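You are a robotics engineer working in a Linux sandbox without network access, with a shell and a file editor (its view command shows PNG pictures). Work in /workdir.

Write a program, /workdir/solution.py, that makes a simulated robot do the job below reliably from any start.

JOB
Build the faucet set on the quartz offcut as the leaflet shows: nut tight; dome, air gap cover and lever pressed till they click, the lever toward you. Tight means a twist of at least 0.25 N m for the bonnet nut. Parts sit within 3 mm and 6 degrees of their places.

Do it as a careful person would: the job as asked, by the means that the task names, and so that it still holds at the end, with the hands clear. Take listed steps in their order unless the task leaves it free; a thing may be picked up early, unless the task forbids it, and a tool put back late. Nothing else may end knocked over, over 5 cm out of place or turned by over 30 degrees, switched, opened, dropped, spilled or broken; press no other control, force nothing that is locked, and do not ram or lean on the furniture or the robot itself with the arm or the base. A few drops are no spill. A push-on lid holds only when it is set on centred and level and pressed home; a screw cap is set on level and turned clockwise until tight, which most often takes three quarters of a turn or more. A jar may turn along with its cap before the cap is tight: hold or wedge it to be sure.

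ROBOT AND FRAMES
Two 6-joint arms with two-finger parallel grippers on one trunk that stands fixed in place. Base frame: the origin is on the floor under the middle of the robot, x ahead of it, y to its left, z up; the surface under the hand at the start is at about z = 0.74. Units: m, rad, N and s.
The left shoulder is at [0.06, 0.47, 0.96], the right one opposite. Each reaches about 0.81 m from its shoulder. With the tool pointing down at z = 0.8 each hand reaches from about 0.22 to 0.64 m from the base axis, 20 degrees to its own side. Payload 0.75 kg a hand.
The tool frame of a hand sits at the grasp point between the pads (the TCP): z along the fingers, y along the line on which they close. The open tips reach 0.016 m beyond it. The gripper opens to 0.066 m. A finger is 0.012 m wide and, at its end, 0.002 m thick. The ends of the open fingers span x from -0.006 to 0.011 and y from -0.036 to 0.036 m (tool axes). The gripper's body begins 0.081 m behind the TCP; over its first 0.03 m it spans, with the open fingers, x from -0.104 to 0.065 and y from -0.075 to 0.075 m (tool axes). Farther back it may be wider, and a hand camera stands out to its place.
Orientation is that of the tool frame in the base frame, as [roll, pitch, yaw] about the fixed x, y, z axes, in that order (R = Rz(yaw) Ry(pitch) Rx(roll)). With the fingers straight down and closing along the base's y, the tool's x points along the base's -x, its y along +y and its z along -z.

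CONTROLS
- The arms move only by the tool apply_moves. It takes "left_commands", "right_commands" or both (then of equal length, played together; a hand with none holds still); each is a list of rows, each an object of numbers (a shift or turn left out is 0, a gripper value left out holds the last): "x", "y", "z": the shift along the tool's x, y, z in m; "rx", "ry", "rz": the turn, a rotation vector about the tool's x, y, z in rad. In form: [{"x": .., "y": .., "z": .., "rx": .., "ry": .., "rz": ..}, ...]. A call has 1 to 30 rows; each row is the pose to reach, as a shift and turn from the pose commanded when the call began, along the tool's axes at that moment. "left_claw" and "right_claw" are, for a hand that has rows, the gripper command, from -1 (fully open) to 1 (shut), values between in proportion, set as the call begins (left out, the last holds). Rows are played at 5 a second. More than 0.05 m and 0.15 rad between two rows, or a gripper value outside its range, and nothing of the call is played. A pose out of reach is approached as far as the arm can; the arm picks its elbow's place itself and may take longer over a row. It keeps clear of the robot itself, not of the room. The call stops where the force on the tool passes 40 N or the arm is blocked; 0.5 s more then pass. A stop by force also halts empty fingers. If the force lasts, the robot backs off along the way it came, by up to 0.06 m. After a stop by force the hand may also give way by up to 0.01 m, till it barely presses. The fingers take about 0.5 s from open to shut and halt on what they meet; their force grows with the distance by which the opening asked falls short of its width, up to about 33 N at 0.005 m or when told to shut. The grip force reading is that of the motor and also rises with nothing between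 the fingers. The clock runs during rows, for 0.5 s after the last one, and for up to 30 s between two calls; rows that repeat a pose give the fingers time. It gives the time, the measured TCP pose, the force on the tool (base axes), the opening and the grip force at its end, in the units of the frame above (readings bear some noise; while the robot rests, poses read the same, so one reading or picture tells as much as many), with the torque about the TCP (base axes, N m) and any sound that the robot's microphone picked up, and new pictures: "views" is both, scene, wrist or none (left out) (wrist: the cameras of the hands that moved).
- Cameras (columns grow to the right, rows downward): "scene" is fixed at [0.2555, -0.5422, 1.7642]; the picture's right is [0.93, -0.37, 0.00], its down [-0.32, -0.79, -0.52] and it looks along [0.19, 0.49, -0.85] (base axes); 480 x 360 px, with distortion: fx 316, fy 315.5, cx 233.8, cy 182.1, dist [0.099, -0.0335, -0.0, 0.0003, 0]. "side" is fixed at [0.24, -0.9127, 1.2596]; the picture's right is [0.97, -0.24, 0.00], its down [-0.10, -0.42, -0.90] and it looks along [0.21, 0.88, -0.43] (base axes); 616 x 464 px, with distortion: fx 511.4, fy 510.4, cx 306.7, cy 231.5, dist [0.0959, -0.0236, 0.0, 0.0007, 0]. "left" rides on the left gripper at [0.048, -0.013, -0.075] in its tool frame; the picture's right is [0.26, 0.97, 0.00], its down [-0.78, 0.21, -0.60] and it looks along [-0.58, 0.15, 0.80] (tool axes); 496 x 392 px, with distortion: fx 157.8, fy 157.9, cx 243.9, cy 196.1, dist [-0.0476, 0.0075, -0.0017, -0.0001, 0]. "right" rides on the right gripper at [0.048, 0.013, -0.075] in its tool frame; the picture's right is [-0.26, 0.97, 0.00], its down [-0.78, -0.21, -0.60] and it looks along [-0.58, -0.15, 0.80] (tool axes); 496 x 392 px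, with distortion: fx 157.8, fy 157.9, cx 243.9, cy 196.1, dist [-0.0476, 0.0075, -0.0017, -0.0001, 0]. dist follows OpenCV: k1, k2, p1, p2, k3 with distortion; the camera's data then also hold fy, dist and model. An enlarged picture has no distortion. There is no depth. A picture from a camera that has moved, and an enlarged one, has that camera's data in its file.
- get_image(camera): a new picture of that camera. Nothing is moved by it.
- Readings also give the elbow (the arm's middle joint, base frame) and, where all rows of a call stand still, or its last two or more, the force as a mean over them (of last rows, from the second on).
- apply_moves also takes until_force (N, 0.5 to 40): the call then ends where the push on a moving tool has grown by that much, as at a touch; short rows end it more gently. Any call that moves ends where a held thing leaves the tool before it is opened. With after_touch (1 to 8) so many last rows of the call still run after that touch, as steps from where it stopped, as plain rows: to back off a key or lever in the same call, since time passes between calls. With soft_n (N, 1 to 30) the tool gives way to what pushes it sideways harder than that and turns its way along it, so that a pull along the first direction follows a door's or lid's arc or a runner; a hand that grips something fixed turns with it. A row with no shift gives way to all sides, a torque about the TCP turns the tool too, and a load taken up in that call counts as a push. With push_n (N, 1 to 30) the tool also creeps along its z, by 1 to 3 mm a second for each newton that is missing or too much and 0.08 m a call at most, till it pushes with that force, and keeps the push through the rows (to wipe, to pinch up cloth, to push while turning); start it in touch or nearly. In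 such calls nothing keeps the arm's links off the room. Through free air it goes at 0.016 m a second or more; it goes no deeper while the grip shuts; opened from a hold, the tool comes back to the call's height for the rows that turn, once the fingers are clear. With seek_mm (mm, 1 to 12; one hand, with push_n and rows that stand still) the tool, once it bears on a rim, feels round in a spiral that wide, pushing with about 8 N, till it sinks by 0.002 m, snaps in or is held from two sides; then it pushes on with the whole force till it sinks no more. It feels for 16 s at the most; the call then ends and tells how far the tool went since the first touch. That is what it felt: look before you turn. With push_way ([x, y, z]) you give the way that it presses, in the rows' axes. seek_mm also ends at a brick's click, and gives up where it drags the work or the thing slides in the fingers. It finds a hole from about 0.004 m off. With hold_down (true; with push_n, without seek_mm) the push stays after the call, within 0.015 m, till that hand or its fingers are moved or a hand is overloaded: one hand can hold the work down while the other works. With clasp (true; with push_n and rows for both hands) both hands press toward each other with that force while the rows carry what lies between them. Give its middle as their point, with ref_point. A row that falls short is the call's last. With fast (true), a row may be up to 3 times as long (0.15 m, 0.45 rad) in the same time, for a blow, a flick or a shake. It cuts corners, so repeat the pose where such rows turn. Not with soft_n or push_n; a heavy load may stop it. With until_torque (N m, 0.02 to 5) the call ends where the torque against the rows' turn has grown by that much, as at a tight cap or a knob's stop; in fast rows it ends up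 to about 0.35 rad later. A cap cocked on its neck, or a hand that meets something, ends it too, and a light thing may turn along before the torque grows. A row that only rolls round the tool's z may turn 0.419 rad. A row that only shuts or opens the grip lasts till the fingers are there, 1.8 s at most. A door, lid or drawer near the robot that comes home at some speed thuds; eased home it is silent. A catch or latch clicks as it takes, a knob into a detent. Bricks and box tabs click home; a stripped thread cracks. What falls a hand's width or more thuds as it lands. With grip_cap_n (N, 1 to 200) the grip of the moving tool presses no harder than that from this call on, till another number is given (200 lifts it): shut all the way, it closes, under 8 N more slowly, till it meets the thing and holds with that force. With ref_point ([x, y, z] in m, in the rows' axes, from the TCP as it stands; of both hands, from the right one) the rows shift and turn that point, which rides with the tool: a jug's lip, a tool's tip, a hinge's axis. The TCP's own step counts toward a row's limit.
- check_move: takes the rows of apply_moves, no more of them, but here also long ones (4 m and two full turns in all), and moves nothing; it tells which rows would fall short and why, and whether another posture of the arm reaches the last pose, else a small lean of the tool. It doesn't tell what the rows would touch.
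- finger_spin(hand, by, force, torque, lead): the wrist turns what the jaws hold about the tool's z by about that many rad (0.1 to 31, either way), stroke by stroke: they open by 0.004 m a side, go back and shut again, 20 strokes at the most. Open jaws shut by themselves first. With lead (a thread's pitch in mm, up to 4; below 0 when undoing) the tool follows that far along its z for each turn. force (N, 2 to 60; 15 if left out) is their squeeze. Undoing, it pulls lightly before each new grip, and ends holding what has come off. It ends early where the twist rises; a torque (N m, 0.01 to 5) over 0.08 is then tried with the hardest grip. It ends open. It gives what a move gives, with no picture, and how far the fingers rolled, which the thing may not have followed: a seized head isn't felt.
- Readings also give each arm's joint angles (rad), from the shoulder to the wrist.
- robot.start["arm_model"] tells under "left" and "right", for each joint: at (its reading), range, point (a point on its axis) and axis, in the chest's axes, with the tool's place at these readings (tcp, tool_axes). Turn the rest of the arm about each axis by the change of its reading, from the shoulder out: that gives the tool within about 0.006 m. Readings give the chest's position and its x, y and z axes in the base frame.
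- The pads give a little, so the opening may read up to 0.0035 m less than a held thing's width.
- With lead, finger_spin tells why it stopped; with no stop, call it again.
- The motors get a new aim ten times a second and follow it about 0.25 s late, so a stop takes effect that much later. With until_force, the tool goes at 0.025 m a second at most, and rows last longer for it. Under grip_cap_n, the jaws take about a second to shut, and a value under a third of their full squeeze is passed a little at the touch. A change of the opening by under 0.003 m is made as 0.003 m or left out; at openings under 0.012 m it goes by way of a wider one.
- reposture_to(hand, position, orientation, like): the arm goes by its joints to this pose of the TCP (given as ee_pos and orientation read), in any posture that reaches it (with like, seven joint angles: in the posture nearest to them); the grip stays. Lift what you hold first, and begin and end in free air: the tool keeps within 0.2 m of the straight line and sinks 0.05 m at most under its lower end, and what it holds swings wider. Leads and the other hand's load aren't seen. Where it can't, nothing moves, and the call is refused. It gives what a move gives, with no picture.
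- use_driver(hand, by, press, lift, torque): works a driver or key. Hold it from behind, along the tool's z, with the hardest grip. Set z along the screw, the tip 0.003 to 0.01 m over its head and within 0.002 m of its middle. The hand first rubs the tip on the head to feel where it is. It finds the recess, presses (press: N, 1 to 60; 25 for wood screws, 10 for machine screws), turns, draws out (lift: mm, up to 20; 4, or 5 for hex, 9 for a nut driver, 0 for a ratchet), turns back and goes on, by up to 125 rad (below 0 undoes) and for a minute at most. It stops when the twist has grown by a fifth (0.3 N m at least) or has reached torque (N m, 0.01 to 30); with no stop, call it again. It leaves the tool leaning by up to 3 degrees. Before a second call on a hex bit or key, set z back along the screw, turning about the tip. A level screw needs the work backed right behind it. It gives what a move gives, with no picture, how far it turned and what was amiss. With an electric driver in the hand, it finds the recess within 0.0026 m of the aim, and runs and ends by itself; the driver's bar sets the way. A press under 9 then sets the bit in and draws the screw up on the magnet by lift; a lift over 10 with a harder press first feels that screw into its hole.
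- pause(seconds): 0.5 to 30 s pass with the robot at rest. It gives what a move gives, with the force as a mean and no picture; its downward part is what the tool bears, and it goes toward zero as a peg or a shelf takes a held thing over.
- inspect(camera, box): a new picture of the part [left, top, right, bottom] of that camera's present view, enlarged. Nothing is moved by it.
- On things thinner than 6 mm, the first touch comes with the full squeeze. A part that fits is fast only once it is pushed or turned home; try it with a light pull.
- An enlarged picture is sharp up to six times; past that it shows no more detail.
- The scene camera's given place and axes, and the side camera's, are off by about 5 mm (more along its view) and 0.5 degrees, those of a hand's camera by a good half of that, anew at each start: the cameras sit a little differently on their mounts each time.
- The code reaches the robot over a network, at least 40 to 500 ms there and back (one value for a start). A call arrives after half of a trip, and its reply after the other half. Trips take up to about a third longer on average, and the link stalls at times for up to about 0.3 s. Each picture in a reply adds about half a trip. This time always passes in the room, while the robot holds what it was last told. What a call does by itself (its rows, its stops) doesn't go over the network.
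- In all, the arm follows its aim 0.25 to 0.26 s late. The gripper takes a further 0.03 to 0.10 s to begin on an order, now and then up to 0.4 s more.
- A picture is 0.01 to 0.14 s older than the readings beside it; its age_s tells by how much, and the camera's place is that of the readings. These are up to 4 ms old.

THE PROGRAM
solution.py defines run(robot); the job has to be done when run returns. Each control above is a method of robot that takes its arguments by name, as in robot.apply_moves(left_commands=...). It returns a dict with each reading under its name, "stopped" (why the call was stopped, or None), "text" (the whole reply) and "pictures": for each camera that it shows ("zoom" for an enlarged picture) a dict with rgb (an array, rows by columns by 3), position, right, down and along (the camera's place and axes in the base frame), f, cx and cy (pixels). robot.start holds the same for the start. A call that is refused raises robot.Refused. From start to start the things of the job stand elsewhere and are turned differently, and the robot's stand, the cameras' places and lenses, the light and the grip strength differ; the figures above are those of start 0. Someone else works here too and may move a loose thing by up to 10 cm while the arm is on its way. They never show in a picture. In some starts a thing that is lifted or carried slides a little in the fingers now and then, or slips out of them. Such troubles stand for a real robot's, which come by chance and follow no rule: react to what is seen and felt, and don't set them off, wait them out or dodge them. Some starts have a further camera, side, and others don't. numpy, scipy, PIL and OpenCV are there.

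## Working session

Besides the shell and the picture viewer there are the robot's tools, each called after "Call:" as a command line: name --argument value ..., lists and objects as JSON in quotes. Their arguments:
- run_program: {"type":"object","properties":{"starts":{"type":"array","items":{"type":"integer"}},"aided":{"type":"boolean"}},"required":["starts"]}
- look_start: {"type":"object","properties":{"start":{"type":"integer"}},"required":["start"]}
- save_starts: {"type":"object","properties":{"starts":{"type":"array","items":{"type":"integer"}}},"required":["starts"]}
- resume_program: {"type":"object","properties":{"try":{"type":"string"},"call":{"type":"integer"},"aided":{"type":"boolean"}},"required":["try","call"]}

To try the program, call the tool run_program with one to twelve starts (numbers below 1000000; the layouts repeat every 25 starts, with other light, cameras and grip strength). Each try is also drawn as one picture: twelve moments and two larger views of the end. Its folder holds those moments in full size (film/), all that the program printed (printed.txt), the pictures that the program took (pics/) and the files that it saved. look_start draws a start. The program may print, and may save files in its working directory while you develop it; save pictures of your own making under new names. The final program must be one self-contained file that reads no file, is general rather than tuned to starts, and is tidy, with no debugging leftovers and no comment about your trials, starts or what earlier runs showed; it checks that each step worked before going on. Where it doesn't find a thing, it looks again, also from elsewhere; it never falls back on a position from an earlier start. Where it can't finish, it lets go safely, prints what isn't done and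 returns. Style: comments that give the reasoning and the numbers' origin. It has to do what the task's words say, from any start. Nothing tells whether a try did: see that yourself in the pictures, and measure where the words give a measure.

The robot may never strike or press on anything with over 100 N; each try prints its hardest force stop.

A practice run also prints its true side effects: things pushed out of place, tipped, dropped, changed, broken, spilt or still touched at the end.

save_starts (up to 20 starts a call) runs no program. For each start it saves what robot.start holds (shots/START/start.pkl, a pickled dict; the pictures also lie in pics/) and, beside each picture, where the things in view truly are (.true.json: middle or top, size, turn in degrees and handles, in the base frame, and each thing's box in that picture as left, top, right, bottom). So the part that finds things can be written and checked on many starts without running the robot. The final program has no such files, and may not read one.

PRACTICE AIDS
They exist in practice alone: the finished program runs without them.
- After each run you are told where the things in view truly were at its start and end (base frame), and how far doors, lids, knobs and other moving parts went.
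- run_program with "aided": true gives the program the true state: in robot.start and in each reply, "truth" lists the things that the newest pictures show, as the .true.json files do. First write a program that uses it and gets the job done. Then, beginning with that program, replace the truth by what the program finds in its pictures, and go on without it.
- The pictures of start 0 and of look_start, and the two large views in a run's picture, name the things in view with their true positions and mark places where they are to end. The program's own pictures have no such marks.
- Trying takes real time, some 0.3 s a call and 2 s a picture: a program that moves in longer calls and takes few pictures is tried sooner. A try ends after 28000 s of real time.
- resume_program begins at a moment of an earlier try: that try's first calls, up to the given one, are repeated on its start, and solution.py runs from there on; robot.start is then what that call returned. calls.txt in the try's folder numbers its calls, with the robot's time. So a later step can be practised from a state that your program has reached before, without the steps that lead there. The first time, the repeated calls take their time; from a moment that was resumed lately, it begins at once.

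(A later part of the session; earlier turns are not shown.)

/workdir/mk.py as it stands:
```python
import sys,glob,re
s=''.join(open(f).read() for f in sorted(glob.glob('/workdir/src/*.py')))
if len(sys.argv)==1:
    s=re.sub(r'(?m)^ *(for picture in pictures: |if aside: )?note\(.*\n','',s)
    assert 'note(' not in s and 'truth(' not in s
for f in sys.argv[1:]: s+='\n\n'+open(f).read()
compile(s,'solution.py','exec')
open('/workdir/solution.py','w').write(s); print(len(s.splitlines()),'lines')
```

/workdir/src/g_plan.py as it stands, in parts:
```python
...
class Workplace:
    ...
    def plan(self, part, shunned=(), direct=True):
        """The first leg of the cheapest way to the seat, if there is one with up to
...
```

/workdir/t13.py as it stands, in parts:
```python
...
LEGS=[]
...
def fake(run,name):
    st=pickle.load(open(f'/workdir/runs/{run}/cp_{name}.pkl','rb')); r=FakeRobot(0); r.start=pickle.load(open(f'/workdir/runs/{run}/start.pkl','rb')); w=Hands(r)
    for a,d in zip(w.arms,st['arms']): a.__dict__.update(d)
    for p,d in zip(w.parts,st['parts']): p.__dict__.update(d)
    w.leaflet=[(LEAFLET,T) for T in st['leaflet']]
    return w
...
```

```bash
cd /workdir; cat src/i_hands.py src/j_run.py
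```

```text
# ----------------------------------------------------------------------------
# Handling the parts
# ----------------------------------------------------------------------------

# The nut sinks 1.5 mm a turn and is home after four turns.
PITCH, NUT_HOME = 1.5 * MM, 68.3 * MM


class Hands(Eyes):
    def rise(self, arm, height, **options):
        arm.follow(arm.line(moved(arm.tool(), height * upward(arm.tool()))), speed=0.06, rest=1, **options)

    def approach(self, arm, part, grasp):
        """Comes down on a part with open fingers, looking at it twice on the way."""
        def over(height):
            tool = part.T @ grasp.pose
            return moved(tool, height * upward(tool))

        top = max(apply(part.T, part.shape.hull)[:, 2].max(), 0, part.clear * part.on_post(part.T))
        self.travel(arm, arm.joints(over(top + 0.03 - over(0)[2, 3])), WIDEST)
        self.sight(arm, part, 4 * MM)
        arm.follow(arm.line(over(0.022)), speed=0.08, opening=grasp.opening, rest=1)
        if self.sight(arm, part, 2.5 * MM) > 9 * MM:
            raise Trouble(f"the {part.name} has been moved")
        arm.follow(arm.line(over(0.012)), speed=0.05, rest=1)
        arm.follow(arm.line(over(MM)), speed=0.03, rest=1)
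        arm.settle(over(0), 1 * MM)
        note("at grasp", off=difference(arm.tool(), over(0)) * 1000)
        if norm(difference(arm.tool(), over(0))[:3]) > 5 * MM:
            raise Trouble(f"the hand doesn't get to the {part.name}")

    def shut(self, arm, part, grasp, force=200):
        arm.set_grip(0, 4 if force == 200 else 6, grip_cap_n=force)
        note("gripped", width=arm.width * 1000, wanted=grasp.width * 1000, force=arm.reply[arm.side + "_gripper_force"])
        if force == 200:
            self.check_grip(arm, part, grasp)

    def pick(self, arm, part, grasp):
        self.approach(arm, part, grasp)
        self.shut(arm, part, grasp)
        self.held, self.hold, self.grasp, self.holder = part, inverse(arm.tool()) @ part.T, grasp, arm
        arm.follow(arm.line(raised(arm.tool(), part.lift)), speed=0.05, rest=1)

    def release(self, rise):
        arm, part = self.holder, self.held
        part.T, self.held = arm.tool() @ self.hold, None
        arm.set_grip(self.grasp.opening, 2)
        if self.grasp.back and part.on_post(part.T):
            arm.follow(arm.line(arm.tool() @ pose(-self.grasp.back * Z)), speed=0.04, rest=1)
        self.rise(arm, rise)

    def put(self, site):
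        """Sets the held part down for a new grip."""
        arm, part = self.holder, self.held
        self.travel(arm, arm.joints(raised(site @ inverse(self.hold), 0.03)))
        self.sight_held()
        goal = site @ inverse(self.hold)
        goal = raised(goal, max(-1 * MM, 0.5 * MM - self.headroom(arm, goal, self.grasp.opening)))
        arm.follow(arm.line(raised(goal, 6 * MM)), speed=0.05, rest=1)
        for _ in range(3):
            arm.follow([arm.joints(goal)], speed=0.02, rest=1)
            note("put", off=difference(arm.tool(), goal) * 1000)
            if difference(arm.tool(), goal)[2] < 1.8 * MM:
                break
        self.release(0.04)
        part.T = moved(site, (part.T - site)[:3, 3] * [1, 1, 0])

    def insert(self, site):
        """Lowers the held part over its post, presses it and lets go."""
        arm, part, planned, clicks = self.holder, self.held, self.hold, self.holder.clicks

        def at(z, shift=(0, 0, 0), turn=0):
            return moved(raised(site, z - site[2, 3]), shift, turn * Z) @ inverse(self.hold)

        def height():
            return (arm.tool() @ self.hold)[2, 3]

        def look():
            self.sight_entry()
            if angle_between(self.hold[:3, 2], planned[:3, 2]) > 12 * DEG or norm((self.hold - planned)[:3, 3]) > 8 * MM:
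                raise Trouble(f"the {part.name} has shifted in the fingers")

        self.travel(arm, arm.joints(at(part.clear + 12 * MM)))
        look()
        if part.clear > part.entry:
            arm.settle(at(part.clear + 6 * MM), 2 * MM)
            arm.follow(arm.line(at(part.entry + 8 * MM)), speed=0.04, rest=1)
            look()
        arm.settle(at(part.entry + 5 * MM), 1 * MM)
        note("settled", off=difference(arm.tool(), at(part.entry + 5 * MM)) * 1000)

        # The arm is soft (about 3 mm a newton), so a part that catches is pushed only lightly.
        drop = overreach(inverse(self.hold))
        bottom, entered, stalls = site[2, 3] + drop, part.entry - 8 * MM, 0
        rest = np.linspace(entered, bottom + (MM if drop else -2 * MM), 2 + int((entered - bottom) / 0.012))
        for z in np.r_[part.entry, part.entry - 4 * MM, rest]:
            arm.follow([arm.joints(at(z))], speed=0.03, rest=1)
            note("down", z=z * 1000, off=difference(arm.tool(), at(z)) * 1000, F=np.array(arm.reply[arm.side + "_ft_force"]))
            if z == entered:
                # A part that has caught on one side swings in the fingers instead of stopping them.
                hold = self.hold
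                look()
                self.hold = hold
            while height() > max(z + 3.5 * MM, bottom + 5 * MM):
                stalls += 1
                if stalls > 5:
                    raise Trouble(f"the {part.name} jams")
                look()
                here = height()
                arm.settle(at(here + 3 * MM), 1 * MM)
                # Feels for the way in along a circle, a keyed part turning to and fro as well.
                vigour = min(stalls, 3)
                radius, turn = 0.8 * MM * vigour, 3 * DEG * vigour * (part.facing == "keyed")
                circle = [at(here - MM, radius * spin(Z, phase)[0], turn * np.sin(phase)) for phase in np.arange(9) * np.pi / 4]
                arm.follow(arm.joints(np.array([at(here - MM)] + circle)), speed=0.02, force=-2 * vigour * Z)
                arm.follow([arm.joints(at(min(z, height())))], speed=0.03, rest=1)
                note("wiggled", stalls=stalls, before=here * 1000, after=height() * 1000)
        if not drop:
            self.bear_down(arm, np.linspace(0, part.press, 2 + part.press // 7)[1:], clicks)
        part.fast = bool(part.presses) and arm.clicks > clicks
        self.release(max(0.03, part.clear + 0.02 - arm.tool()[2, 3]))

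    @staticmethod
    def bear_down(arm, forces, clicks):
        """Presses ever harder till there is a click, and eases off again."""
        for force in forces:
            if arm.clicks == clicks and not arm.reply["stopped"]:
                arm.bear(arm.q, -force * Z)
                note("press", N=force, z=arm.tool()[2, 3] * 1000, F=np.array(arm.reply[arm.side + "_ft_force"]), w=arm.width * 1000)
        arm.bear(arm.q)

    def press(self, part):
        """Presses on a part's top with the fingertips, harder than a pinch can."""
        arm, grasp, _ = self.sweep(part, part.presses, 0)
        clicks = arm.clicks
        self.approach(arm, part, grasp)
        arm.follow([arm.joints(raised(part.T @ grasp.pose, -6 * MM))], speed=0.02, rest=1)
        self.bear_down(arm, (8, 16, 24, 30, 36, 50), clicks)
        part.fast = arm.clicks > clicks
        self.rise(arm, 0.03)

    @staticmethod
    def arc(arm, part, grasp, start, end):
        """Readings along the way of a grasp as the part turns about its axis."""
        turns = np.linspace(start, end, 2 + int(abs(end - start) / (8 * DEG)))[1:]
        return arm.joints(part.T @ pose(R=spin(Z, turns)) @ grasp.pose)

    def tighten(self, nut):
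        """Screws the nut down by strokes round its axis.

        The slab is loose, and a hand that went on turning a tight nut would
        drag it along. So the strokes are made with a light grip, which slips
        at about 0.2 N m, till the nut sinks no more.
        """
        arm, grasp, turn = self.sweep(nut, nut.handles, -150 * DEG)
        note("sweep", arm=arm.side, turn=turn / DEG, tilt=np.arccos(-grasp.pose[2, 2]) / DEG)
        yaw, before = bearing(nut.T[:3, 0]), np.inf
        self.approach(arm, nut, grasp)
        for _ in range(int(7 * 2 * np.pi / -turn)):
            # Seen from one posture, the height repeats to 0.05 mm.
            self.measure(nut, [arm.look(nut.T[:3, 3], 0.065)])
            nut.T = pose(nut.T[2, 3] * Z, spin(Z, yaw))
            sunk, before = before - nut.T[2, 3], nut.T[2, 3]
            if sunk < 0.5 * PITCH * -turn / (2 * np.pi):
                nut.fast = self.withstands(arm, nut, grasp, turn)
                if nut.fast:
                    break
            arm.settle(nut.T @ grasp.pose, 1.5 * MM)
            self.shut(arm, nut, grasp, 8)
            for start, end in pairwise(np.linspace(0, turn, 4)):
                arm.follow(self.arc(arm, nut, grasp, start, end), speed=0.13, force=-2 * Z, rest=1)
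                # Fingers that slip begin to drag the nut sideways; on a free one they stray 2.5 mm at most.
                if norm((arm.tool() - nut.T @ pose(R=spin(Z, end)) @ grasp.pose)[:2, 3]) > 4 * MM:
                    break
            note("stroke", z=before * 1000, end=end / DEG, M=arm.reply[arm.side + "_moment"][2], off=difference(arm.tool(), nut.T @ pose(R=spin(Z, end)) @ grasp.pose) * 1000)
            arm.follow([arm.q], opening=WIDEST, rest=1)
            arm.follow(self.arc(arm, nut, grasp, end, 0), rest=1)
        self.rise(arm, 0.06)

    def withstands(self, arm, nut, grasp, turn):
        """Twists the nut with the hardest grip, following it as it yields. Returns
        whether the twist read 0.6 N m three times: the 0.25 N m asked for, and
        more than the 0.3 N m of joint friction that turning a free nut reads."""
        # Shoulder and elbow have the most friction: this is done where they needn't move.
        turns = np.linspace(0, turn, 16)
        q = arm.joints(nut.T @ pose(R=spin(Z, turns)) @ grasp.pose)
        first = turns[np.abs(np.diff(q, axis=0)[:12, 1:3]).sum(1).argmin()]
        arm.follow(self.arc(arm, nut, grasp, 0, first), rest=1)
        arm.settle(nut.T @ pose(R=spin(Z, first)) @ grasp.pose, 1.5 * MM)
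        self.shut(arm, nut, grasp)
        start, firm = arm.tool(), 0
        for _ in range(20):
            turned = difference(arm.tool(), start)[5]
            here, ahead = orbit(start, 0 * Z, np.outer([turned, turned - 0.05], Z))
            # The nut has twelve flats, and even this grip slips on a corner: within 30 degrees
            # it meets a flat. Fingers that slip on one side only would roll off the nut.
            if firm == 3 or turned < -33 * DEG or norm(apply(arm.tool(), PINCH) - apply(here, PINCH)) > 3.5 * MM:
                break
            arm.bear(arm.joints(here), twist=-0.9 * Z, way=np.clip((arm.joints(ahead) - arm.joints(here)) / 0.01, -1, 1))
            if arm.reply["stopped"]:
                raise Trouble(arm.reply["stopped"])
            firm += arm.reply[arm.side + "_moment"][2] > 0.6
            note("twist", turned=turned / DEG, M=arm.reply[arm.side + "_moment"][2], w=arm.width * 1000)
        arm.bear(arm.q)
        arm.set_grip(WIDEST, 2)
        arm.follow(self.arc(arm, nut, grasp, first + turned, 0), rest=1)
        return firm == 3

    def swivel(self, part):
        """Turns a mounted part till its front faces the robot."""
        # Half the tolerance, for its turn and for its middle's place; a little more after each try.
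        allowed = min(3 * DEG, 1.5 * MM / abs(part.shape.middle[0]))
        for ease in np.linspace(0, 1.5 * DEG, 6):
            if abs(bearing(part.T[:3, 0])) < allowed + ease:
                return
            arm, grasp, turn = self.sweep(part, part.handles, -part.misturn(bearing(part.T[:3, 0])))
            note("swivel", arm=arm.side, turn=turn / DEG)
            self.approach(arm, part, grasp)
            self.shut(arm, part, grasp, 12)
            self.check_grip(arm, part, grasp)
            for start, end in pairwise(np.linspace(0, turn, 2 + int(abs(turn) / (15 * DEG)))):
                arm.follow(self.arc(arm, part, grasp, start, end), speed=0.08, rest=1)
                # A free part reads up to 0.65 N m, mostly friction; at 2 N m the slab is dragged along.
                if norm(arm.reply[arm.side + "_moment"]) > 1:
                    raise Trouble(f"the {part.name} doesn't turn freely")
            part.T = part.T @ pose(R=spin(Z, turn))
            arm.settle(part.T @ grasp.pose, 1.5 * MM)
            arm.set_grip(grasp.opening, 2)
            self.rise(arm, 0.03)
            self.measure(part)
        if abs(bearing(part.T[:3, 0])) > 5 * DEG:
            raise Trouble(f"the {part.name} doesn't stay turned toward the robot")

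    def fasten(self, part):
        """Finishes a part that is on its post. Returns False if it has to be taken off and set on anew."""
        def within(height):
            return part.T[2, 3] < part.seat[2, 3] + height and part.T[2, 2] > np.cos(5 * DEG)

        self.measure(part)
        if part.shape is NUT and within(2.5 * MM):
            self.tighten(part)
            self.measure(part)
            if not part.fast or part.T[2, 3] > NUT_HOME + 2 * MM:
                raise Trouble("the nut isn't tight")
        for _ in range(2):
            if part.presses and not part.fast and within(8 * MM):
                self.press(part)
                self.measure(part)
        if not (part.fast if part.presses else within(2.5 * MM)):
            return False
        # Even the keyed parts have some degrees of play.
        if part.facing:
            self.swivel(part)
        part.T = pose(NUT_HOME * Z if part.shape is NUT else part.seat[:3, 3], spin(Z, bearing(part.T[:3, 0])))
        part.mounted = True
        return True

    def recover(self):
        """Takes all force off, and lifts the hands clear of what they were at."""
        for arm in self.arms:
            if not arm.parked:
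                arm.follow([arm.q], rest=1, may_stop=True)
                part, rise = self.held if arm is self.holder else None, 0.04
                if part:
                    part.T = arm.tool() @ self.hold
                    if arm.width > self.grasp.width / 2:
                        self.grasp = self.grasp._replace(width=arm.width)
                        rise = part.lift if part.on_post(part.T) else 0.01
                    else:
                        self.held = None
                        # Unless it was threaded on its post already, it has to be looked for.
                        if not part.on_post(part.T) or part.T[2, 3] > part.entry:
                            fallen = dropped(part.shape, part.T)
                            part.T = None if part.on_post(fallen) else fallen
                elif arm.grip == 0 and arm.width > 2 * MM:
                    arm.set_grip(min(arm.width + 0.014, WIDEST), may_stop=True)
                self.rise(arm, rise, may_stop=True)

    def lay_aside(self):
        """Sets the held part down just as it hangs in the fingers."""
        arm, part = self.holder, self.held
        part.T = arm.tool() @ self.hold
        spots = np.unique([apply(T, part.shape.middle).round(3) for T in self.stagings(part)], axis=0)
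        sites = np.array([dropped(part.shape, moved(orbit(part.T, part.middle, yaw * Z), spot - part.middle))
                          for spot in spots for yaw in YAWS])
        tools, cloud = sites @ inverse(self.hold), self.cloud(part)
        tools = raised(tools, np.maximum(-self.headroom(arm, tools), 0))
        tree, cost = cKDTree(cloud), awkwardness(arm.joints(tools)) + 20 * tools[:, 2, 3]
        for k in np.argsort(cost)[:np.isfinite(cost).sum()]:
            if min(self.room(arm, tools[k], cloud), tree.query(apply(sites[k], part.shape.cloud))[0].min()) > 10 * MM:
                return self.put(sites[k])
        raise Trouble(f"there is no place to put the {part.name} down")

    def mount(self, part, only_aside=False):
        """Brings a part to its seat and fastens it, or only out from under the
        spout's place. Starts over after any trouble."""
        spout, bumped = next(other for other in self.parts if other.shape is SPOUT), False
        shunned, tries, losses, reason = [], 0, 0, f"the {part.name} doesn't go home"
        for _ in range(14):
            try:
                if not self.held:
                    # Whatever went wrong may have swung the spout or shifted the slab.
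                    if bumped and spout.mounted and part is not spout:
                        bumped = False
                        self.fasten(spout)
                    if part.T is None or not part.on_post(part.T):
                        self.locate(part)
                    if part.on_post(part.T) and self.fasten(part):
                        return
                    if only_aside and not part.overhung(part.T):
                        return
                    leg = self.plan(part, shunned, part.sure and not only_aside)
                    if leg is None:
                        raise Trouble(f"no grip brings the {part.name} to its seat")
                    shunned.append((leg.arm, part.T @ leg.grasp.pose))
                    self.pick(leg.arm, part, leg.grasp)
                    tries = 0
                self.sight_held()
                # A grip that has failed twice, or on a cartridge whose key wasn't seen, is given up.
                leg = self.plan(part, direct=part.sure and tries < 2 and not only_aside)
                tries += 1
                if leg is None or tries > 4:
                    self.lay_aside()
                elif leg.final:
                    self.insert(leg.site)
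                else:
                    self.put(leg.site)
            except (Trouble, self.robot.Refused) as trouble:
                note("TROUBLE", what=trouble)
                reason, losses, bumped = str(trouble), losses + (part.T is None), True
                self.recover()
                if losses > 3:
                    break
        raise Trouble(reason)

    def prepare(self):
        """Calibrates both arms and finds the parts."""
        left, right = self.arms
        for arm in self.arms:
            arm.assume(pose([0.55, 0, 0.74 - TABLE_TOP * MM]))
            arm.synchronise()
            arm.find_tips()
        self.find_slab(right)
        self.calibrate(right)
        left.assume(right.root @ inverse(right.base))
        self.calibrate(left)
        self.survey()

    def build(self):
        """Mounts the parts in the leaflet's order."""
        for k, part in enumerate(self.parts):
            # What lies where the spout's tube is going to hang would be hard to get at.
            for later in self.parts[k + 1:] if part.shape is SPOUT else ():
                if later.T is not None and later.overhung(later.T):
                    self.mount(later, only_aside=True)
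            self.mount(part)
        # Later steps may have brushed against what swivels.
        for part in self.parts:
            if part.facing == "swivels":
                self.mount(part)

    def withdraw(self):
        """Puts down what is held and draws both arms back."""
        for step in [self.lay_aside] * bool(self.held) + [partial(self.travel, arm, PARKED) for arm in self.arms if not arm.parked]:
            try:
                step()
            except (Trouble, self.robot.Refused) as trouble:
                print("While withdrawing:", trouble)
                self.recover()


def run(robot):
    hands = Hands(robot)
    try:
        hands.prepare()
        hands.build()
        print("The faucet set is built.")
    except (Trouble, robot.Refused) as trouble:
        print(f"Stopped: {trouble}.")
        print("Not done:", ", ".join(part.name for part in hands.parts if not part.mounted) or "the last check")
    hands.withdraw()
```

```bash
cd /workdir; cat src/h_eyes.py src/f_parts.py; cat t29.py; cat t13.py | head -40
```

```text
# ----------------------------------------------------------------------------
# Looking: for the slab, for loose parts, and at a part in or under the hand
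# ----------------------------------------------------------------------------

# Places to look at, on one side of the slab (mm); together they take in the
# board and the table round it. The second set lies between the first.
SURVEYS = [(-150, 130), (-150, 380), (120, 400), (130, 190)], [(-200, 20), (-200, 280), (-40, 500), (10, 270), (200, 330)]
# Edge support is 0.36 or more for a right pose of the slab, and 0.32 at most for a wrong one.
SUPPORTED = 0.33
# The evidence for a part in view is 3 to 35, and mostly under 2.5 where there is none.
PLAIN = 2.5


class Eyes(Workplace):
    @staticmethod
    def slab_in(picture, guesses, reach):
        """The best fit of the slab near the guesses: support, pose, information."""
        fits = []
        for T in guesses:
            T, information = fit([picture], SLAB, picture.align(SLAB, T, reach), doubt(0.02, 0.08), (6, 4, 2, 1.2))
            support, count = picture.support(SLAB, T)
            fits.append((support * ramp(count, 0, 300), T, information))       # a mere corner proves nothing
        return max(fits, key=lambda f: f[0])

    @staticmethod
    def misviews(picture, T):
        """Before calibration the camera may be rolled by 6 degrees, and 20 mm too near or far."""
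        along = picture.T[:3, 2]
        return [moved(T, depth * along, roll * along) for roll in (0, -0.05, 0.05, -0.1, 0.1) for depth in (0, -0.02, 0.02)]

    def find_slab(self, arm):
        """Looks over the table for the brass body with the slab's outline round it."""
        for y in 0, -0.2, 0.2:
            arm.assume(pose([0.55, y, 0.74 - TABLE_TOP * MM]))       # the table is at 0.74 m
            self.travel(arm, next(self.viewpoints(arm, 0 * Z, (0.45, 0.38))))
            picture = arm.look(0 * Z, 0.26)
            _, _, sizes, middles = cv2.connectedComponentsWithStats((picture.colours[BRASS] > 0.5).astype(np.uint8))
            places = picture.at_height(middles[1 + np.argsort(-sizes[1:, cv2.CC_STAT_AREA])], 0.04) - 0.04 * Z
            for place in places[norm(places) < 0.25][:4]:
                support, T, information = self.slab_in(picture, self.misviews(picture, pose(place)), 20)
                note("find slab", picture, [(SLAB, T)], support=support, off=difference(T, IDENTITY) * 1000)
                if support > SUPPORTED:
                    arm.learn(picture, T, information)
                    return
        raise Trouble("the quartz offcut isn't to be seen")

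    def calibrate(self, arm):
        """Ties the arm's readings to the slab, by pictures from postures far apart."""
        choices = np.array(list(self.viewpoints(arm, 0.02 * Z, (0.24, 0.32, 0.4))))
        choices = choices[arm.tool(choices)[:, 2, 3] > 0.11]
        q, visited = choices[0], []
        for _ in range(10):
            self.travel(arm, q)
            picture = arm.look(0.02 * Z, 0.15)
            guesses = self.misviews(picture, IDENTITY)
            support, T, information = self.slab_in(picture, *((guesses, 50) if len(arm.sightings) < 4 else (guesses[:3], 14)))
            note("calibrate", picture, [(SLAB, T)], support=support, off=difference(T, IDENTITY) * 1000)
            if support > SUPPORTED:
                arm.learn(picture, T, information)
            if len(arm.sightings) == 7:
                return
            visited.append(q)
            q = choices[norm((choices[:, None] - visited) * [2, 2, 1, 1, 1, 0.5]).min(1).argmax()]
        raise Trouble(f"the {arm.side} camera doesn't make out the slab")

    def views(self, point, radius, distances, slants=(0, 20, 40)):
        """Pictures of a point from ever new directions, the steepest first."""
        for arm in sorted(self.arms, key=lambda arm: norm(arm.base[:3, 3] - point) + 0.08 * arm.parked):
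            choices = np.array(list(self.viewpoints(arm, point, distances, slants))).reshape(-1, 6)
            ways = unit(arm.camera(choices)[:, :3, 3] - point)
            merit, novelty = 0.3 * ways[:, 2] - np.linspace(0, 0.1, len(ways)), np.full(len(ways), 0.6)
            while len(ways) and novelty.max() > 0.15:
                k = np.argmax(merit + novelty)
                self.travel(arm, choices[k], WIDEST)
                yield arm.look(point, radius)
                novelty = np.minimum(novelty, angle_between(ways, ways[k]))

    def identify(self, pictures, sought, on_slab=False):
        """Updates the poses of the parts sought from pictures, beside the slab or on it. Returns those not found."""
        if not pictures:
            return sought
        known = [(POSTS if on_slab else SLAB, IDENTITY)] + [(p.shape, p.T) for p in self.parts if p.T is not None and p not in sought]
        for picture in pictures:
            picture.scene = picture.scene[:1] + known
            picture.claim(picture.scene)
        if len(self.leaflet) > 1:
            self.leaflet = [(LEAFLET, leaflet_place(pictures))]
        for picture in pictures:
            picture.claim(self.leaflet)
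            picture.scene += self.leaflet + [(STANDS, IDENTITY)]
        missing, shapes = list(sought), [p.shape for p in sought]
        # Either kind of ring passes for the other unless both are tried.
        if any(ring in shapes for ring in RINGS):
            shapes += {p.shape for p in self.parts if p.shape in RINGS and p.shape not in shapes and not p.mounted}
        for shape, T in recognise(pictures, shapes, [(p.shape, p.T) for p in sought if p.T is not None], on_slab):
            matches = [p for p in missing if p.shape is shape]
            if matches:
                part = min(matches, key=lambda p: 1 if p.T is None else norm((p.T - T)[:3, 3]))
                part.T, part.sure = T, shape is not CARTRIDGE or key_shown(pictures, T)[1] > 10
                missing.remove(part)
            if not missing:
                break
        for picture in pictures: note("identify", picture, [(p.shape, p.T) for p in sought if p not in missing], missing=[p.name for p in missing])
        return missing

    def survey(self):
        """Looks all over the board for the loose parts. Those not found have no pose afterward."""
        missing = [part for part in self.parts if not part.mounted]
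        for places in SURVEYS:
            sides = (1, -1) if self.arms[1].parked else (-1, 1)
            points = [np.array([x, side * y, -45]) * MM for side in sides for x, y in places]
            missing = self.identify([p for point in points for p in islice(self.views(point, 0.16, (0.4, 0.34)), 2)], missing)
            for part in missing:
                part.T = None
            if not missing:
                return

    def locate(self, part):
        """Finds a loose part's exact pose: where it was, else round there, else anywhere
        on the board and the table. One that has fallen may also be on the slab, or on its post."""
        def closely():
            views, on_slab = self.views(part.middle, part.shape.radius + 0.04, (0.26, 0.32)), floor(part.middle) == 0
            if self.identify(list(islice(views, 2)), [part], on_slab):
                return False
            # The cartridge's key may face away, and its square stem leaves four ways for it to be turned.
            for _ in range(3):
                if not part.sure:
                    self.identify(list(islice(views, 1)), [part], on_slab)
            return True

        if part.T is not None:
            if closely():
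                return
            near = [p for p in self.parts if not p.mounted and (p.T is None or norm(p.middle - part.middle) < 0.1)]
            pictures = list(islice(self.views(part.middle, 0.13 + part.shape.radius, (0.4, 0.34)), 2))
            if part not in self.identify(pictures, near) and closely():
                return
        self.survey()
        for y in -0.06, 0.06:
            if part.T is None:
                self.identify(list(islice(self.views(y * Y, 0.1, (0.28, 0.34)), 3)), [part], on_slab=True)
        if part.T is None:
            part.T = part.seat
            self.measure(part)
        else:
            closely()

    def sight(self, arm, part, spread):
        """Refines a resting part's pose from just above it. Returns how far off it was."""
        # From there, the pump on its flange shows too few edges to better what was measured from the sides.
        if part.shape is PUMP and part.on_post(part.T):
            return 0
        middle = part.middle
        picture = arm.look(middle, part.shape.radius + 4 * spread)
        picture.scene += self.scene(part)
        prior = doubt_about(pose(middle), part.T, [spread, spread, 1.5 * MM], [0.03, 0.03, 0.06])
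        T, evidence = hunt([picture], part.shape, part.T, prior, orbit(part.T, middle, fanned(0.05, 0.15, 9)[:, None] * Z),
                           (4 * spread, 4 * spread, 1.5 * MM))
        note("sight " + part.name, picture, [(part.shape, T), (part.shape, part.T)], ev=evidence, like=likeness([picture], part.shape, T), off=difference(T, part.T) * 1000)
        if evidence < PLAIN or likeness([picture], part.shape, T) < 0.65:
            raise Trouble(f"the {part.name} isn't where it was")
        part.T = T
        return norm(part.middle - middle)

    def sight_held(self, picture=None):
        """Refines the held part's pose in the hand, in which it may have slid or swung."""
        part, arm = self.held, self.holder
        self.check_grip(arm, part, self.grasp)
        picture = picture or arm.look(apply(arm.tool() @ self.hold, part.shape.middle), part.shape.radius + 0.015)
        picture.scene += self.scene(part)
        tool = arm.tool()
        expected, pinch = tool @ self.hold, tool @ pose(PINCH)
        # The fingers centre a part; it is freest to turn about the line on which they close.
        prior = doubt_about(pinch, expected, [1.5 * MM, 0.8 * MM, 1.5 * MM], [0.02, 0.03, 0.02])
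        poses = orbit(expected, pinch[:3, 3], fanned(0.06, 0.9, 41)[:, None] * tool[:3, 1])
        T, evidence = hunt([picture], part.shape, expected, prior, poses, (10 * MM, 3 * MM, 10 * MM), tool[:3, :3])
        note("held " + part.name, picture, [(part.shape, T), (part.shape, expected)], ev=evidence, off=difference(inverse(tool) @ T, self.hold) * 1000, w=arm.width * 1000)
        self.hold = inverse(tool) @ T

    @staticmethod
    def check_grip(arm, part, grasp):
        # The pads give by up to 3.5 mm; a narrower grip has caught only a rim.
        if not -3.9 * MM < arm.width - grasp.width < 3 * MM:
            raise Trouble(f"the {part.name} isn't properly between the fingers")

    def anchor(self, picture, part, T):
        """Ties a picture of a part at T to the slab in it.

        The slab is loose and may have slid, and the calibration leaves about
        1 mm. So the frame is moved, level, to where the part's seat seems to be.
        """
        built = Assembly(SLAB, [(p.shape, p.T) for p in self.parts if p.mounted and p is not part])
        hand, tool = picture.scene[0]
        picture.scene = [(hand, tool), (part.shape, T)]
        slab, evidence = hunt([picture], built, IDENTITY, doubt([MM, MM, 0.7 * MM], [0.003, 0.003, 0.004]),
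                              pose(R=spin(Z, fanned(0.02, 0.15, 9))), (20 * MM, 20 * MM, 0), loyalty=1)
        note("seat " + part.name, picture, [(SLAB, slab), (part.shape, T)], ev=evidence, slab=difference(slab, IDENTITY) * 1000)
        picture.T = inverse(slab) @ picture.T
        picture.scene = [(hand, inverse(slab) @ tool)] + built.members
        entry = np.r_[part.seat[:2, 3], part.entry]
        level = pose((apply(slab, entry) - entry) * [1, 1, 0]) @ orbit(IDENTITY, entry, rotvec(slab) * Z)
        for arm in self.arms:
            arm.reframe(level)
        for other in self.parts:
            if other.T is not None and not other.on_post(other.T):
                other.T = inverse(level) @ other.T
        return picture

    def sight_entry(self):
        """Looks at the held part and its seat together."""
        part, arm = self.held, self.holder
        picture = arm.look((arm.tool() @ self.hold)[:3, 3], np.clip(2 * part.shape.radius, 0.065, 0.11))
        self.sight_held(picture)
        self.anchor(picture, part, arm.tool() @ self.hold)

    def measure(self, part, pictures=None):
        """Finds how high a part is on its post and how it is turned, from the
        pictures given or from two sides. A loose one that isn't there has no pose afterward."""
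        if pictures is None:
            radius = part.shape.radius + 0.04
            pictures = islice(self.views(part.middle, radius, 0.16 + radius * np.array([0.5, 1]), (35, 55)), 2)
        pictures = [self.anchor(picture, part, part.T) for picture in pictures]
        low, high = part.seat[2, 3] - 0.008, part.entry + 0.005
        turns = bearing(part.T[:3, 0]) + (fanned(0.15, 1.5, 49) if part.facing else np.zeros(1))
        expected = pose(np.r_[part.seat[:2, 3], part.T[2, 3]], spin(Z, bearing(part.T[:3, 0])))
        poses = pose(np.r_[part.seat[:2, 3], (low + high) / 2], spin(Z, turns))
        T, evidence = hunt(pictures, part.shape, expected, doubt([0.7 * MM, 0.7 * MM, 2 * MM], [0.02, 0.02, 0.06]), poses,
                           (0, 0, (high - low) / 2))
        if part.shape is PUMP:
            T = nozzle_turned(pictures, T)
        for picture in pictures: note("mounted " + part.name, picture, [(part.shape, T)], ev=evidence, like=likeness(pictures, part.shape, T), T=difference(T, pose(part.seat[:3, 3] * [1, 1, 0])) * [1000, 1000, 1000, 1 / DEG, 1 / DEG, 1 / DEG])
        # The post's own edges may pass for a part's, but not its colours. Likeness is 1.1 or more for a
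        # part that is there; 0.7 or more for chrome, which mirrors what is round it.
        if evidence < PLAIN or likeness(pictures, part.shape, T) < (0.5 if part.shape.chrome.any() else 0.9):
            part.T = part.T if part.mounted else None
            raise Trouble(f"the {part.name} isn't to be seen")
        part.T = T


# ----------------------------------------------------------------------------
# The parts: where they go and how they can be held
# ----------------------------------------------------------------------------

YAWS = np.arange(-165, 181, 15) * DEG
TILTS = np.array([-45, -30, -15, 0, 12, 22, 30, 37, 44, 51, 58, 70, 90, 110]) * DEG
SPOUT_FROM_ABOVE = cKDTree(SPOUT.cloud[:, :2])
TIP_CORNERS = np.array([(x, 0, FINGER_CUTS[0][0]) for x in FINGER_CUTS[0][1]]) * MM

# A way to hold a part: the tool's pose in the part's frame, the spot between
# the fingers that is put on the part, the widths shut and open, a cost, whether
# it is firm enough to fit the part with, and how far a finger under an overhang
# (the pump's nozzle) has to be drawn back before the open hand can rise.
Grasp = namedtuple("Grasp", "pose pad width opening cost firm back")
# A round stretch of a part that the fingers can close on.
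Band = namedtuple("Band", "centre axis radius")


def floor(points):
    """The height of the slab, the board or the table under each point. There is room under the slab, too."""
    x, y, z = np.moveaxis(points, -1, 0) / MM
    on_board = (x > BOARD_X[0]) & (x < BOARD_X[1]) & (y > BOARD_Y[0]) & (y < BOARD_Y[1])
    on_slab = (np.abs(x) < SLAB_X) & (np.abs(y) < SLAB_Y) & (z > -15)
    return np.where(on_slab, 0, np.where(on_board, BOARD_TOP, TABLE_TOP)) * MM


def raised(T, height):
    return moved(T, np.asarray(height)[..., None] * Z)


def overreach(poses):
    """How high a part has to be let go for the fingertips to stay 1 mm above its seat."""
    lowest = (poses[..., 2, :3] @ TIP_CORNERS.T).min(-1) + poses[..., 2, 3]
    return np.where(lowest < -0.1 * MM, MM - lowest, 0)


def band(centre, axis, radius):
    return Band(np.array(centre) * MM, unit(axis), radius * MM)


def upward(R, up=Z):
    """The way up along which fingers with the axes R leave a part without rubbing on it."""
    return unit(up - (up @ R[:3, 1]) * R[:3, 1])


def grasps_on(shape, band, R, pad, cost, firm=True, spare=16, up=Z):
    """The grasp with the tool's axes R on a band, as a list: empty if the hand,
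    open or shut, would touch another bit of the part."""
    G, width = pose(band.centre - R @ pad, R), round(2 * band.radius / MM)
    opening = min(width + spare, round(WIDEST / MM))
    rest = shape.cloud[norm(np.cross(shape.cloud - band.centre, band.axis)) > band.radius + 0.8 * MM]
    room = min(gap(palm(1).solids + palm(-1).solids, G, shape.cloud, 6 * MM),
               *(gap(fingers(w).solids, G, rest, 6 * MM) for w in (width, opening)))
    shadow = (rest[::3] - np.arange(8, 70, 8)[:, None, None] * MM * upward(R, up)).reshape(-1, 3)
    for back in np.arange(0, 50, 10) * MM if room > 1.5 * MM else ():
        if gap(fingers(opening).solids, G @ pose(-back * Z), shadow, 6 * MM) > 0.8 * room:
            return [Grasp(G, pad, 2 * band.radius, opening * MM, cost + 1 - room / (6 * MM), firm, back)]
    return []


class Part:
    """A loose part. Lengths are given in mm.

    seat: its origin's place in the finished set.
    entry, clear: the heights of its origin at which it meets what it fits on,
        and at which it passes over everything there.
    holds: bands round its axis, as (height, radius, how far the fingertips may
        reach below the part's bottom).
    limbs: further bands, good enough to carry or turn it by.
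    facing: "keyed" if it goes on one way round only, "swivels" if it can be
        turned afterward; a round part has none.
    press: the push (N) that the hand gives it before letting go.
    top: for a part that clicks, its top's height and the opening with which
        both fingertips land on that top.
    weight, centre: about what it weighs (N), and where.
    """

    def __init__(self, name, shape, seat, entry, holds, clear=None, limbs=(), facing=None, press=4, top=None, weight=0,
                 centre=(0, 0, 0)):
        self.name, self.shape, self.facing, self.press = name, shape, facing, press
        self.seat, self.entry, self.clear = pose(np.array(seat) * MM), entry * MM, (clear or entry) * MM
        self.weight, self.centre = weight, np.array(centre) * MM
        self.bands = [band((0, 0, height), Z, radius) for height, radius, _ in holds] + list(limbs)
        # Its pose; whether that is certain; whether it has clicked or is tight; whether it is finished.
        self.T, self.sure, self.fast, self.mounted = None, False, False, False

        self.grasps = []
        for hold, (height, _, under) in zip(self.bands, holds):
            for tilt in TILTS:
                # The grip's middle lies between the fingertip's lowest corner
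                # and the pad's middle, as far up as the room below allows.
                corner = TIP_CORNERS[0] + ramp(tilt, -0.1, 0.1) * (TIP_CORNERS[1] - TIP_CORNERS[0])
                depth = (corner - PAD) @ [np.sin(tilt), 0, np.cos(tilt)]
                share = min(1, (height + under) * MM / max(depth, 1e-6))
                for R in pointing(YAWS, tilt):
                    self.grasps += grasps_on(shape, hold, R, corner + share * (PAD - corner), 0.6 * (1 - share) + 0.4 * (tilt < 0))
        # Once mounted, the spout and the lever are best turned by their far ends.
        self.handles = [grasp for yaw in (0, np.pi) for R in pointing(yaw, TILTS) if shape in (SPOUT, LEVER)
                        for grasp in grasps_on(shape, limbs[-1], R, PAD, -0.5, spare=24)]
        self.handles = [grasp for grasp in self.grasps + self.handles if not grasp.back]
        self.presses = [grasp for tilt in TILTS[5:10] for R in pointing(YAWS, tilt) if top
                        for grasp in grasps_on(shape, band((0, 0, top[0] + 4), Z, top[1] / 2), R, TIP_CORNERS[1], 0, spare=0)]

    @property
    def middle(self):
        return apply(self.T, self.shape.middle)

    @property
    def lift(self):
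        """How far it has to rise to be off any stand that it may be on."""
        if self.on_post(self.T):
            return max(self.clear + 12 * MM - self.T[2, 3], 0.01)
        return 0.05 if self.shape is SPOUT else 0.03

    def on_post(self, T):
        """Whether, at the pose T, it is upright over its seat."""
        return norm((T - self.seat)[:2, 3]) < 8 * MM and T[2, 2] > np.cos(20 * DEG) and T[2, 3] > self.seat[2, 3] - 0.012

    def overhung(self, T):
        """Whether, at the pose T, it lies under the mounted spout, or too near that for a finger."""
        return self.shape is not SPOUT and SPOUT_FROM_ABOVE.query(apply(T, self.shape.hull)[:, :2])[0].min() < 20 * MM

    def misturn(self, yaw):
        """How far it has to be turned back from a yaw. The pump's nozzle can't swing past the faucet."""
        return wrap(yaw - np.pi / 2) + np.pi / 2 if self.shape is PUMP else yaw

    def rests(self):
        """The ways it stands or lies by itself on a flat top: poses over the origin."""
        turns = {SPOUT: [rot(-15.2 * DEG * Y)], PUMP: [rot(side * 98 * DEG * X) for side in (1, -1)]}.get(self.shape, [np.eye(3)])
        # One that has toppled may also stay on its side, with the tip of its tube or handle on the top.
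        if self.shape in (CARTRIDGE, COVER) and self.T[2, 2] < 0.5:
            turns.append(rot(swing(self.T[:3, 2], self.T[:3, 2] * [1, 1, 0])) @ self.T[:3, :3])
        if self.shape in (SPOUT, LEVER) and self.T[2, 2] < 0.5:
            turns += [rot(-6 * DEG * Y) @ rot(side * 90 * DEG * X) for side in (1, -1)]
        return [pose(-np.r_[(R @ self.shape.middle)[:2], (self.shape.hull @ R[2]).min()], R) for R in turns]


def kit():
    """The parts in the leaflet's order."""
    thin = [(2, 27, 4), (2, 27, 0)]
    tube = [band((x, 0, 11.1 - 0.37 * x), (1, 0, -0.37), 10) for x in (-55, -68, -82, -145)]
    handle = [band((x, 0, 15.5 - 0.16 * x), (1, 0, -0.16), 8.1) for x in (-35, -55, -75)]
    return [
        Part("base ring", BASE_RING, (0, 0, 0), 76, [(4, 29, 3), (4, 29, -0.5)]),
        Part("lower bearing ring", BEARING_RING, (0, 0, 9.8), 76, thin),
        Part("spout", SPOUT, (0, 0, 13.8), 76, [(45, 27, 0)], limbs=tube, facing="swivels", press=15, weight=2,
             centre=(-65, 0, 38)),
        Part("upper bearing ring", BEARING_RING, (0, 0, 61.8), 76, thin),
        Part("cartridge", CARTRIDGE, (0, 0, 51), 76, [(49, 12.45, 0), (28, 17.35, 0)], facing="keyed", press=12,
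             limbs=[band((0, 0, 7), Z, 17.35)], weight=0.4, centre=(0, 0, 28)),
        Part("nut", NUT, (0, 0, 74), 86, [(16, 26.35, 0)], clear=124),
        Part("dome", DOME, (0, 0, 90.5), 106, [(6, 26.2, -1)], clear=124, press=24, top=(14, 33)),
        Part("lever", LEVER, (0, 0, 105), 124, [(16, 19.5, -2)], limbs=handle, facing="keyed", press=24, top=(24.6, 16),
             weight=0.8, centre=(-18, 0, 17)),
        Part("air gap cover", COVER, (0, SIDE, 1.5), 42, [(40, 22.5, 0), (30, 22.5, 0)], press=24, top=(52, 16),
             limbs=[band((0, 0, 18), Z, 22.5)], weight=0.5, centre=(0, 0, 30)),
        Part("soap pump", PUMP, (0, -SIDE, -30.5), 14, [(84, 12.9, 0), (55, 12.9, 0)], limbs=[band((0, 0, 35), Z, 5.6)],
             facing="swivels", press=10, weight=0.5, centre=(-3, 0, 62))]
# Monte Carlo: is there a plan for a part that has slipped and landed anyhow?
from t13 import *
import t13
k,seed,N=int(sys.argv[1]),int(sys.argv[2]),int(sys.argv[3]); rng=np.random.default_rng(seed)
runs=[r[5:] for r in sorted(glob.glob('runs/02[01]*')) if glob.glob(r+f'/cp_done{k-1}.pkl')]
def sample_pose(w,p):
    tree=cKDTree(w.cloud(p)); m0=p.middle
    for _ in range(2000):
        side=rng.choice([1,-1])
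        R={SPOUT:rot(-5.1*DEG*Y)@rot(side*90*DEG*X),LEVER:rot(-6.7*DEG*Y)@rot(side*90*DEG*X),PUMP:rot(side*98*DEG*X)}.get(p.shape,rot(90*DEG*Y)@rot(rng.uniform(-2,2)*Z))
        if p.shape is CARTRIDGE: R=rot(90*DEG*Y)@rot(rng.uniform(-2.4,2.4)*Z)
        if p.shape in (NUT,DOME): R=np.eye(3)
        R=spin(Z,rng.uniform(-np.pi,np.pi))@R
        m=m0+np.r_[rng.normal(0,0.035,2),0]+0.03*unit(-m0*[1,1,0])
        T=dropped(p.shape,pose(m-R@p.shape.middle,R)); pts=apply(T,p.shape.cloud[::3]); low=pts[pts[:,2]<pts[:,2].min()+0.012]
        if np.ptp(floor(low))==0 and tree.query(pts)[0].min()>2.5*MM and not np.any((np.abs(pts[:,0])<0.06)&(np.abs(pts[:,1])<0.14)) and pts[:,0].min()>-0.28: return T
W={}
for i in range(N):
    run=runs[rng.integers(len(runs))]
    w=fake(run,f'done{k-1}') ; p=w.parts[k]; T=sample_pose(w,p)
    if T is None: continue
    p.T=T; p.sure=True; LEGS.clear(); t=time.time(); leg=w.plan(p)
    print('OK  ' if leg else 'NONE',run[-3:],p.name,(p.middle*1000).round(),'x-dir',round(bearing(T[:3,0])/DEG),'z-dir',round(bearing(T[:3,2])/DEG),f'{time.time()-t:.0f}s',[(l[0][0],l[1][:1],l[2],l[3],l[6],l[7]) for l in [[float(x) if isinstance(x,np.floating) else x for x in l] for l in LEGS[-1]]] if leg else '',flush=True)
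    if not leg: pickle.dump((run,k,T),open(f'x/none_{k}_{seed}_{i}.pkl','wb'))
from dev import *
import dev
LEGS=[]
def note(tag,picture=None,items=(),**v):
    if 'plan' in tag: LEGS.append(v['legs'])
dev.note=note
def fake(run,name):
    st=pickle.load(open(f'/workdir/runs/{run}/cp_{name}.pkl','rb')); r=FakeRobot(0); r.start=pickle.load(open(f'/workdir/runs/{run}/start.pkl','rb')); w=Hands(r)
    for a,d in zip(w.arms,st['arms']): a.__dict__.update(d)
    for p,d in zip(w.parts,st['parts']): p.__dict__.update(d)
    w.leaflet=[(LEAFLET,T) for T in st['leaflet']]
    return w
if __name__=='__main__':
    w=fake('019_start163','done7'); p=w.parts[8]
    print('middle',p.middle*1000,'axis',p.T[:3,2],'leaf',w.leaflet[0][1][:3,3], 'shoulder',w.arms[1].base[:3,3]*1000)
    arm=w.arms[1]; cloud=w.cloud(p)
    R = pointing(*(g.ravel() for g in np.meshgrid(YAWS, np.arange(20,80,4)*DEG, np.arange(-90, 91, 15) * DEG)))
    for hold in p.bands+[band((0,0,10),Z,22.5),band((0,0,20),Z,22.5)]:
      askew=np.abs(R[:, :, 1] @ p.T[:3, :3] @ hold.axis)
      for pad in PAD,PINCH:
        tools=pose(apply(p.T,hold.centre)-R@pad,R)[askew<0.38]
        q=arm.joints(tools); hr=w.headroom(arm,tools,0.057)
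        ok=np.flatnonzero((q[:,2]>0.5)&(hr>-0.7*MM)&(q[:,1]<1.25))
        print('band',hold.centre*1000,pad*1000,len(ok))
        for k in ok[np.argsort(q[ok,1])][:4]: print('    ',q[k].round(2),'tilt',round(np.arccos(-tools[k,2,2])/DEG),'hr',round(hr[k]*1000,1),'room',round(w.room(arm,tools[k],cloud,0.057,0.01)*1000,1),awkwardness(q[k]),awkwardness(arm.joints(raised(tools[k],0.03))))
    print(len(w.makeshifts(p)), w.plan(p), LEGS)
```

```bash
cd /workdir; python mk.py; python mk.py x/dbg.py x/full.py; cat > t38.py <<'EOF'
from t13 import *
for run in sys.argv[1:]:
    for k in range(10):
        name='ready' if k==0 else f'done{k-1}'
        try: w=fake(run,name)
        except FileNotFoundError: continue
        p=w.parts[k]
        if p.T is None: continue
        LEGS.clear(); t=time.time(); leg=w.plan(p)
        print('OK  ' if leg else 'NONE',run[-3:],p.name,(p.middle*1000).round(),f'{time.time()-t:.0f}s',[(l[0][0],l[1][:1],l[2],l[3],float(l[6]),float(l[7])) for l in LEGS[-1]] if leg else '',flush=True)
EOF
(timeout 500 python t38.py 025_start225 025_start232 > /tmp/a.txt 2>&1 &) ; timeout 500 python t38.py 025_start246 025_start248 > /tmp/b.txt 2>&1; sleep 20; cat /tmp/a.txt /tmp/b.txt; cat x/full.py
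```

```text
2236 lines
2332 lines
OK   225 base ring [-76. 215. -42.] 0s [('l', '', 36, 37, 0.5, 0.4)]
OK   225 lower bearing ring [-76. 300. -43.] 1s [('l', '', 38, 37, 0.9, 0.4)]
OK   225 spout [127. 374. -35.] 2s [('l', '', 47, 44, 1.1, 2.5)]
OK   225 upper bearing ring [-74. 382. -44.] 0s [('l', '', 36, 37, 1.0, 0.4)]
OK   225 cartridge [-144. -124.  -18.] 0s [('r', '', 36, 37, 0.4, 0.4)]
OK   225 nut [-129. -282.  -43.] 0s [('r', '', 36, 37, 0.2, 0.2)]
OK   225 dome [-139. -376.  -48.] 1s [('r', '', 29, 37, 0.2, 3.4)]
OK   225 lever [  88. -214.  -33.] 1s [('r', '', 31, 29, 1.1, 1.5)]
OK   225 air gap cover [ 171. -314.  -31.] 5s [('r', '', 29, 29, 0.1, 0.3), ('l', '', 21, 21, 0.1, 0.4)]
OK   225 soap pump [  56. -267.  -43.] 3s [('r', '', 4, 7, 0.1, 0.1), ('r', '', 27, 70, 0.1, 3.1)]
OK   232 base ring [-75. 215. -43.] 1s [('l', '', 1, 0, 0.2, 0.0), ('r', '', 29, 29, 0.2, 0.2)]
OK   232 lower bearing ring [-75. 384. -46.] 2s [('l', '', 0, 0, 0.8, 0.1), ('r', '', 29, 29, 0.2, 0.3)]
OK   232 spout [136. 283. -35.] 2s [('l', 'm', 30, 34, 2.1, 1.1), ('r', '', 46, 44, 0.6, 2.2)]
OK   232 upper bearing ring [-75. 299. -44.] 0s [('l', '', 56, 58, 1.3, 0.9)]
OK   232 cartridge [-205.   81.  -31.] 0s [('r', '', 37, 37, 0.4, 0.4)]
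OK   232 nut [ -47. -285.  -43.] 0s [('r', '', 35, 37, 0.2, 0.2)]
OK   232 dome [-157. -316.  -52.] 1s [('r', '', 18, 37, 0.6, 3.4)]
OK   232 lever [ 111. -201.  -38.] 1s [('r', 'm', 30, 33, 2.4, 1.5), ('r', '', 37, 37, 1.1, 1.2)]
OK   232 air gap cover [   7. -429.  -31.] 4s [('r', '', 11, 11, 0.0, 0.0), ('l', '', 37, 37, 0.2, 0.6)]
OK   232 soap pump [ 103. -400.  -44.] 2s [('r', '', 12, 16, 0.2, 0.1), ('r', '', 27, 70, 0.1, 3.2)]
OK   246 base ring [-75. 215. -43.] 0s [('r', '', 43, 44, 0.7, 0.3)]
OK   246 lower bearing ring [-74. 300. -45.] 2s [('l', '', 1, 0, 0.8, 0.1), ('r', '', 11, 11, 0.1, 0.1)]
OK   246 spout [ 98. 291. -13.] 2s [('l', 'm', 22, 37, 1.8, 1.1), ('r', '', 26, 21, 0.4, 0.4)]
OK   246 upper bearing ring [-74. 386. -45.] 1s [('l', '', 54, 58, 1.2, 1.4)]
OK   246 cartridge [-204.  123.  -30.] 0s [('r', '', 12, 11, 0.3, 0.4)]
OK   246 nut [-100. -240.  -42.] 0s [('r', '', 20, 21, 0.1, 0.1)]
OK   246 dome [-135. -410.  -48.] 1s [('r', '', 17, 21, 0.2, 3.2)]
OK   246 lever [  81. -214.  -31.] 0s [('r', '', 22, 21, 0.9, 0.9)]
OK   246 air gap cover [ 133. -385.  -30.] 2s [('r', '', 37, 37, 0.2, 0.6)]
OK   246 soap pump [  -5. -361.  -44.] 3s [('r', '', 23, 70, 0.8, 3.4)]
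OK   248 base ring [-75. 215. -43.] 0s [('l', '', 30, 29, 0.3, 0.2)]
OK   248 lower bearing ring [-76. 300. -44.] 1s [('l', '', 31, 29, 1.2, 0.2)]
OK   248 spout [ 87. 290. -30.] 1s [('l', '', 35, 37, 1.2, 2.4)]
OK   248 upper bearing ring [-75. 385. -45.] 1s [('l', '', 28, 29, 0.9, 0.2)]
OK   248 cartridge [-133.  -53.  -17.] 0s [('r', '', 44, 44, 0.5, 0.6)]
OK   248 nut [ -41. -231.  -41.] 0s [('r', '', 43, 44, 0.2, 0.3)]
OK   248 dome [-115. -415.  -48.] 1s [('r', '', 43, 44, 0.4, 3.5)]
OK   248 lever [  90. -242.  -36.] 1s [('r', '', 22, 21, 0.8, 0.8), ('l', '', 29, 29, 3.0, 1.2)]
OK   248 air gap cover [ 201. -335.  -44.] 6s [('r', 'm', 37, 38, 1.2, 1.1), ('l', '', 14, 90, 0.2, 1.3)]
OK   248 soap pump [ 123. -428.  -47.] 2s [('r', 'm', 12, 12, 0.9, 0.8), ('r', '', 27, 70, 0.1, 3.0)]
_run, _mount, _prepare = run, Hands.mount, Hands.prepare
def mount(self, part, only_aside=False):
    _mount(self, part, only_aside); checkpoint(self, f"done{self.parts.index(part)}" + "r" * all(p.mounted for p in self.parts) + "a" * only_aside)
def prepare(self):
    _prepare(self); checkpoint(self, "ready")
Hands.mount, Hands.prepare = mount, prepare
def run(robot):
    _run(Spy(robot))
```

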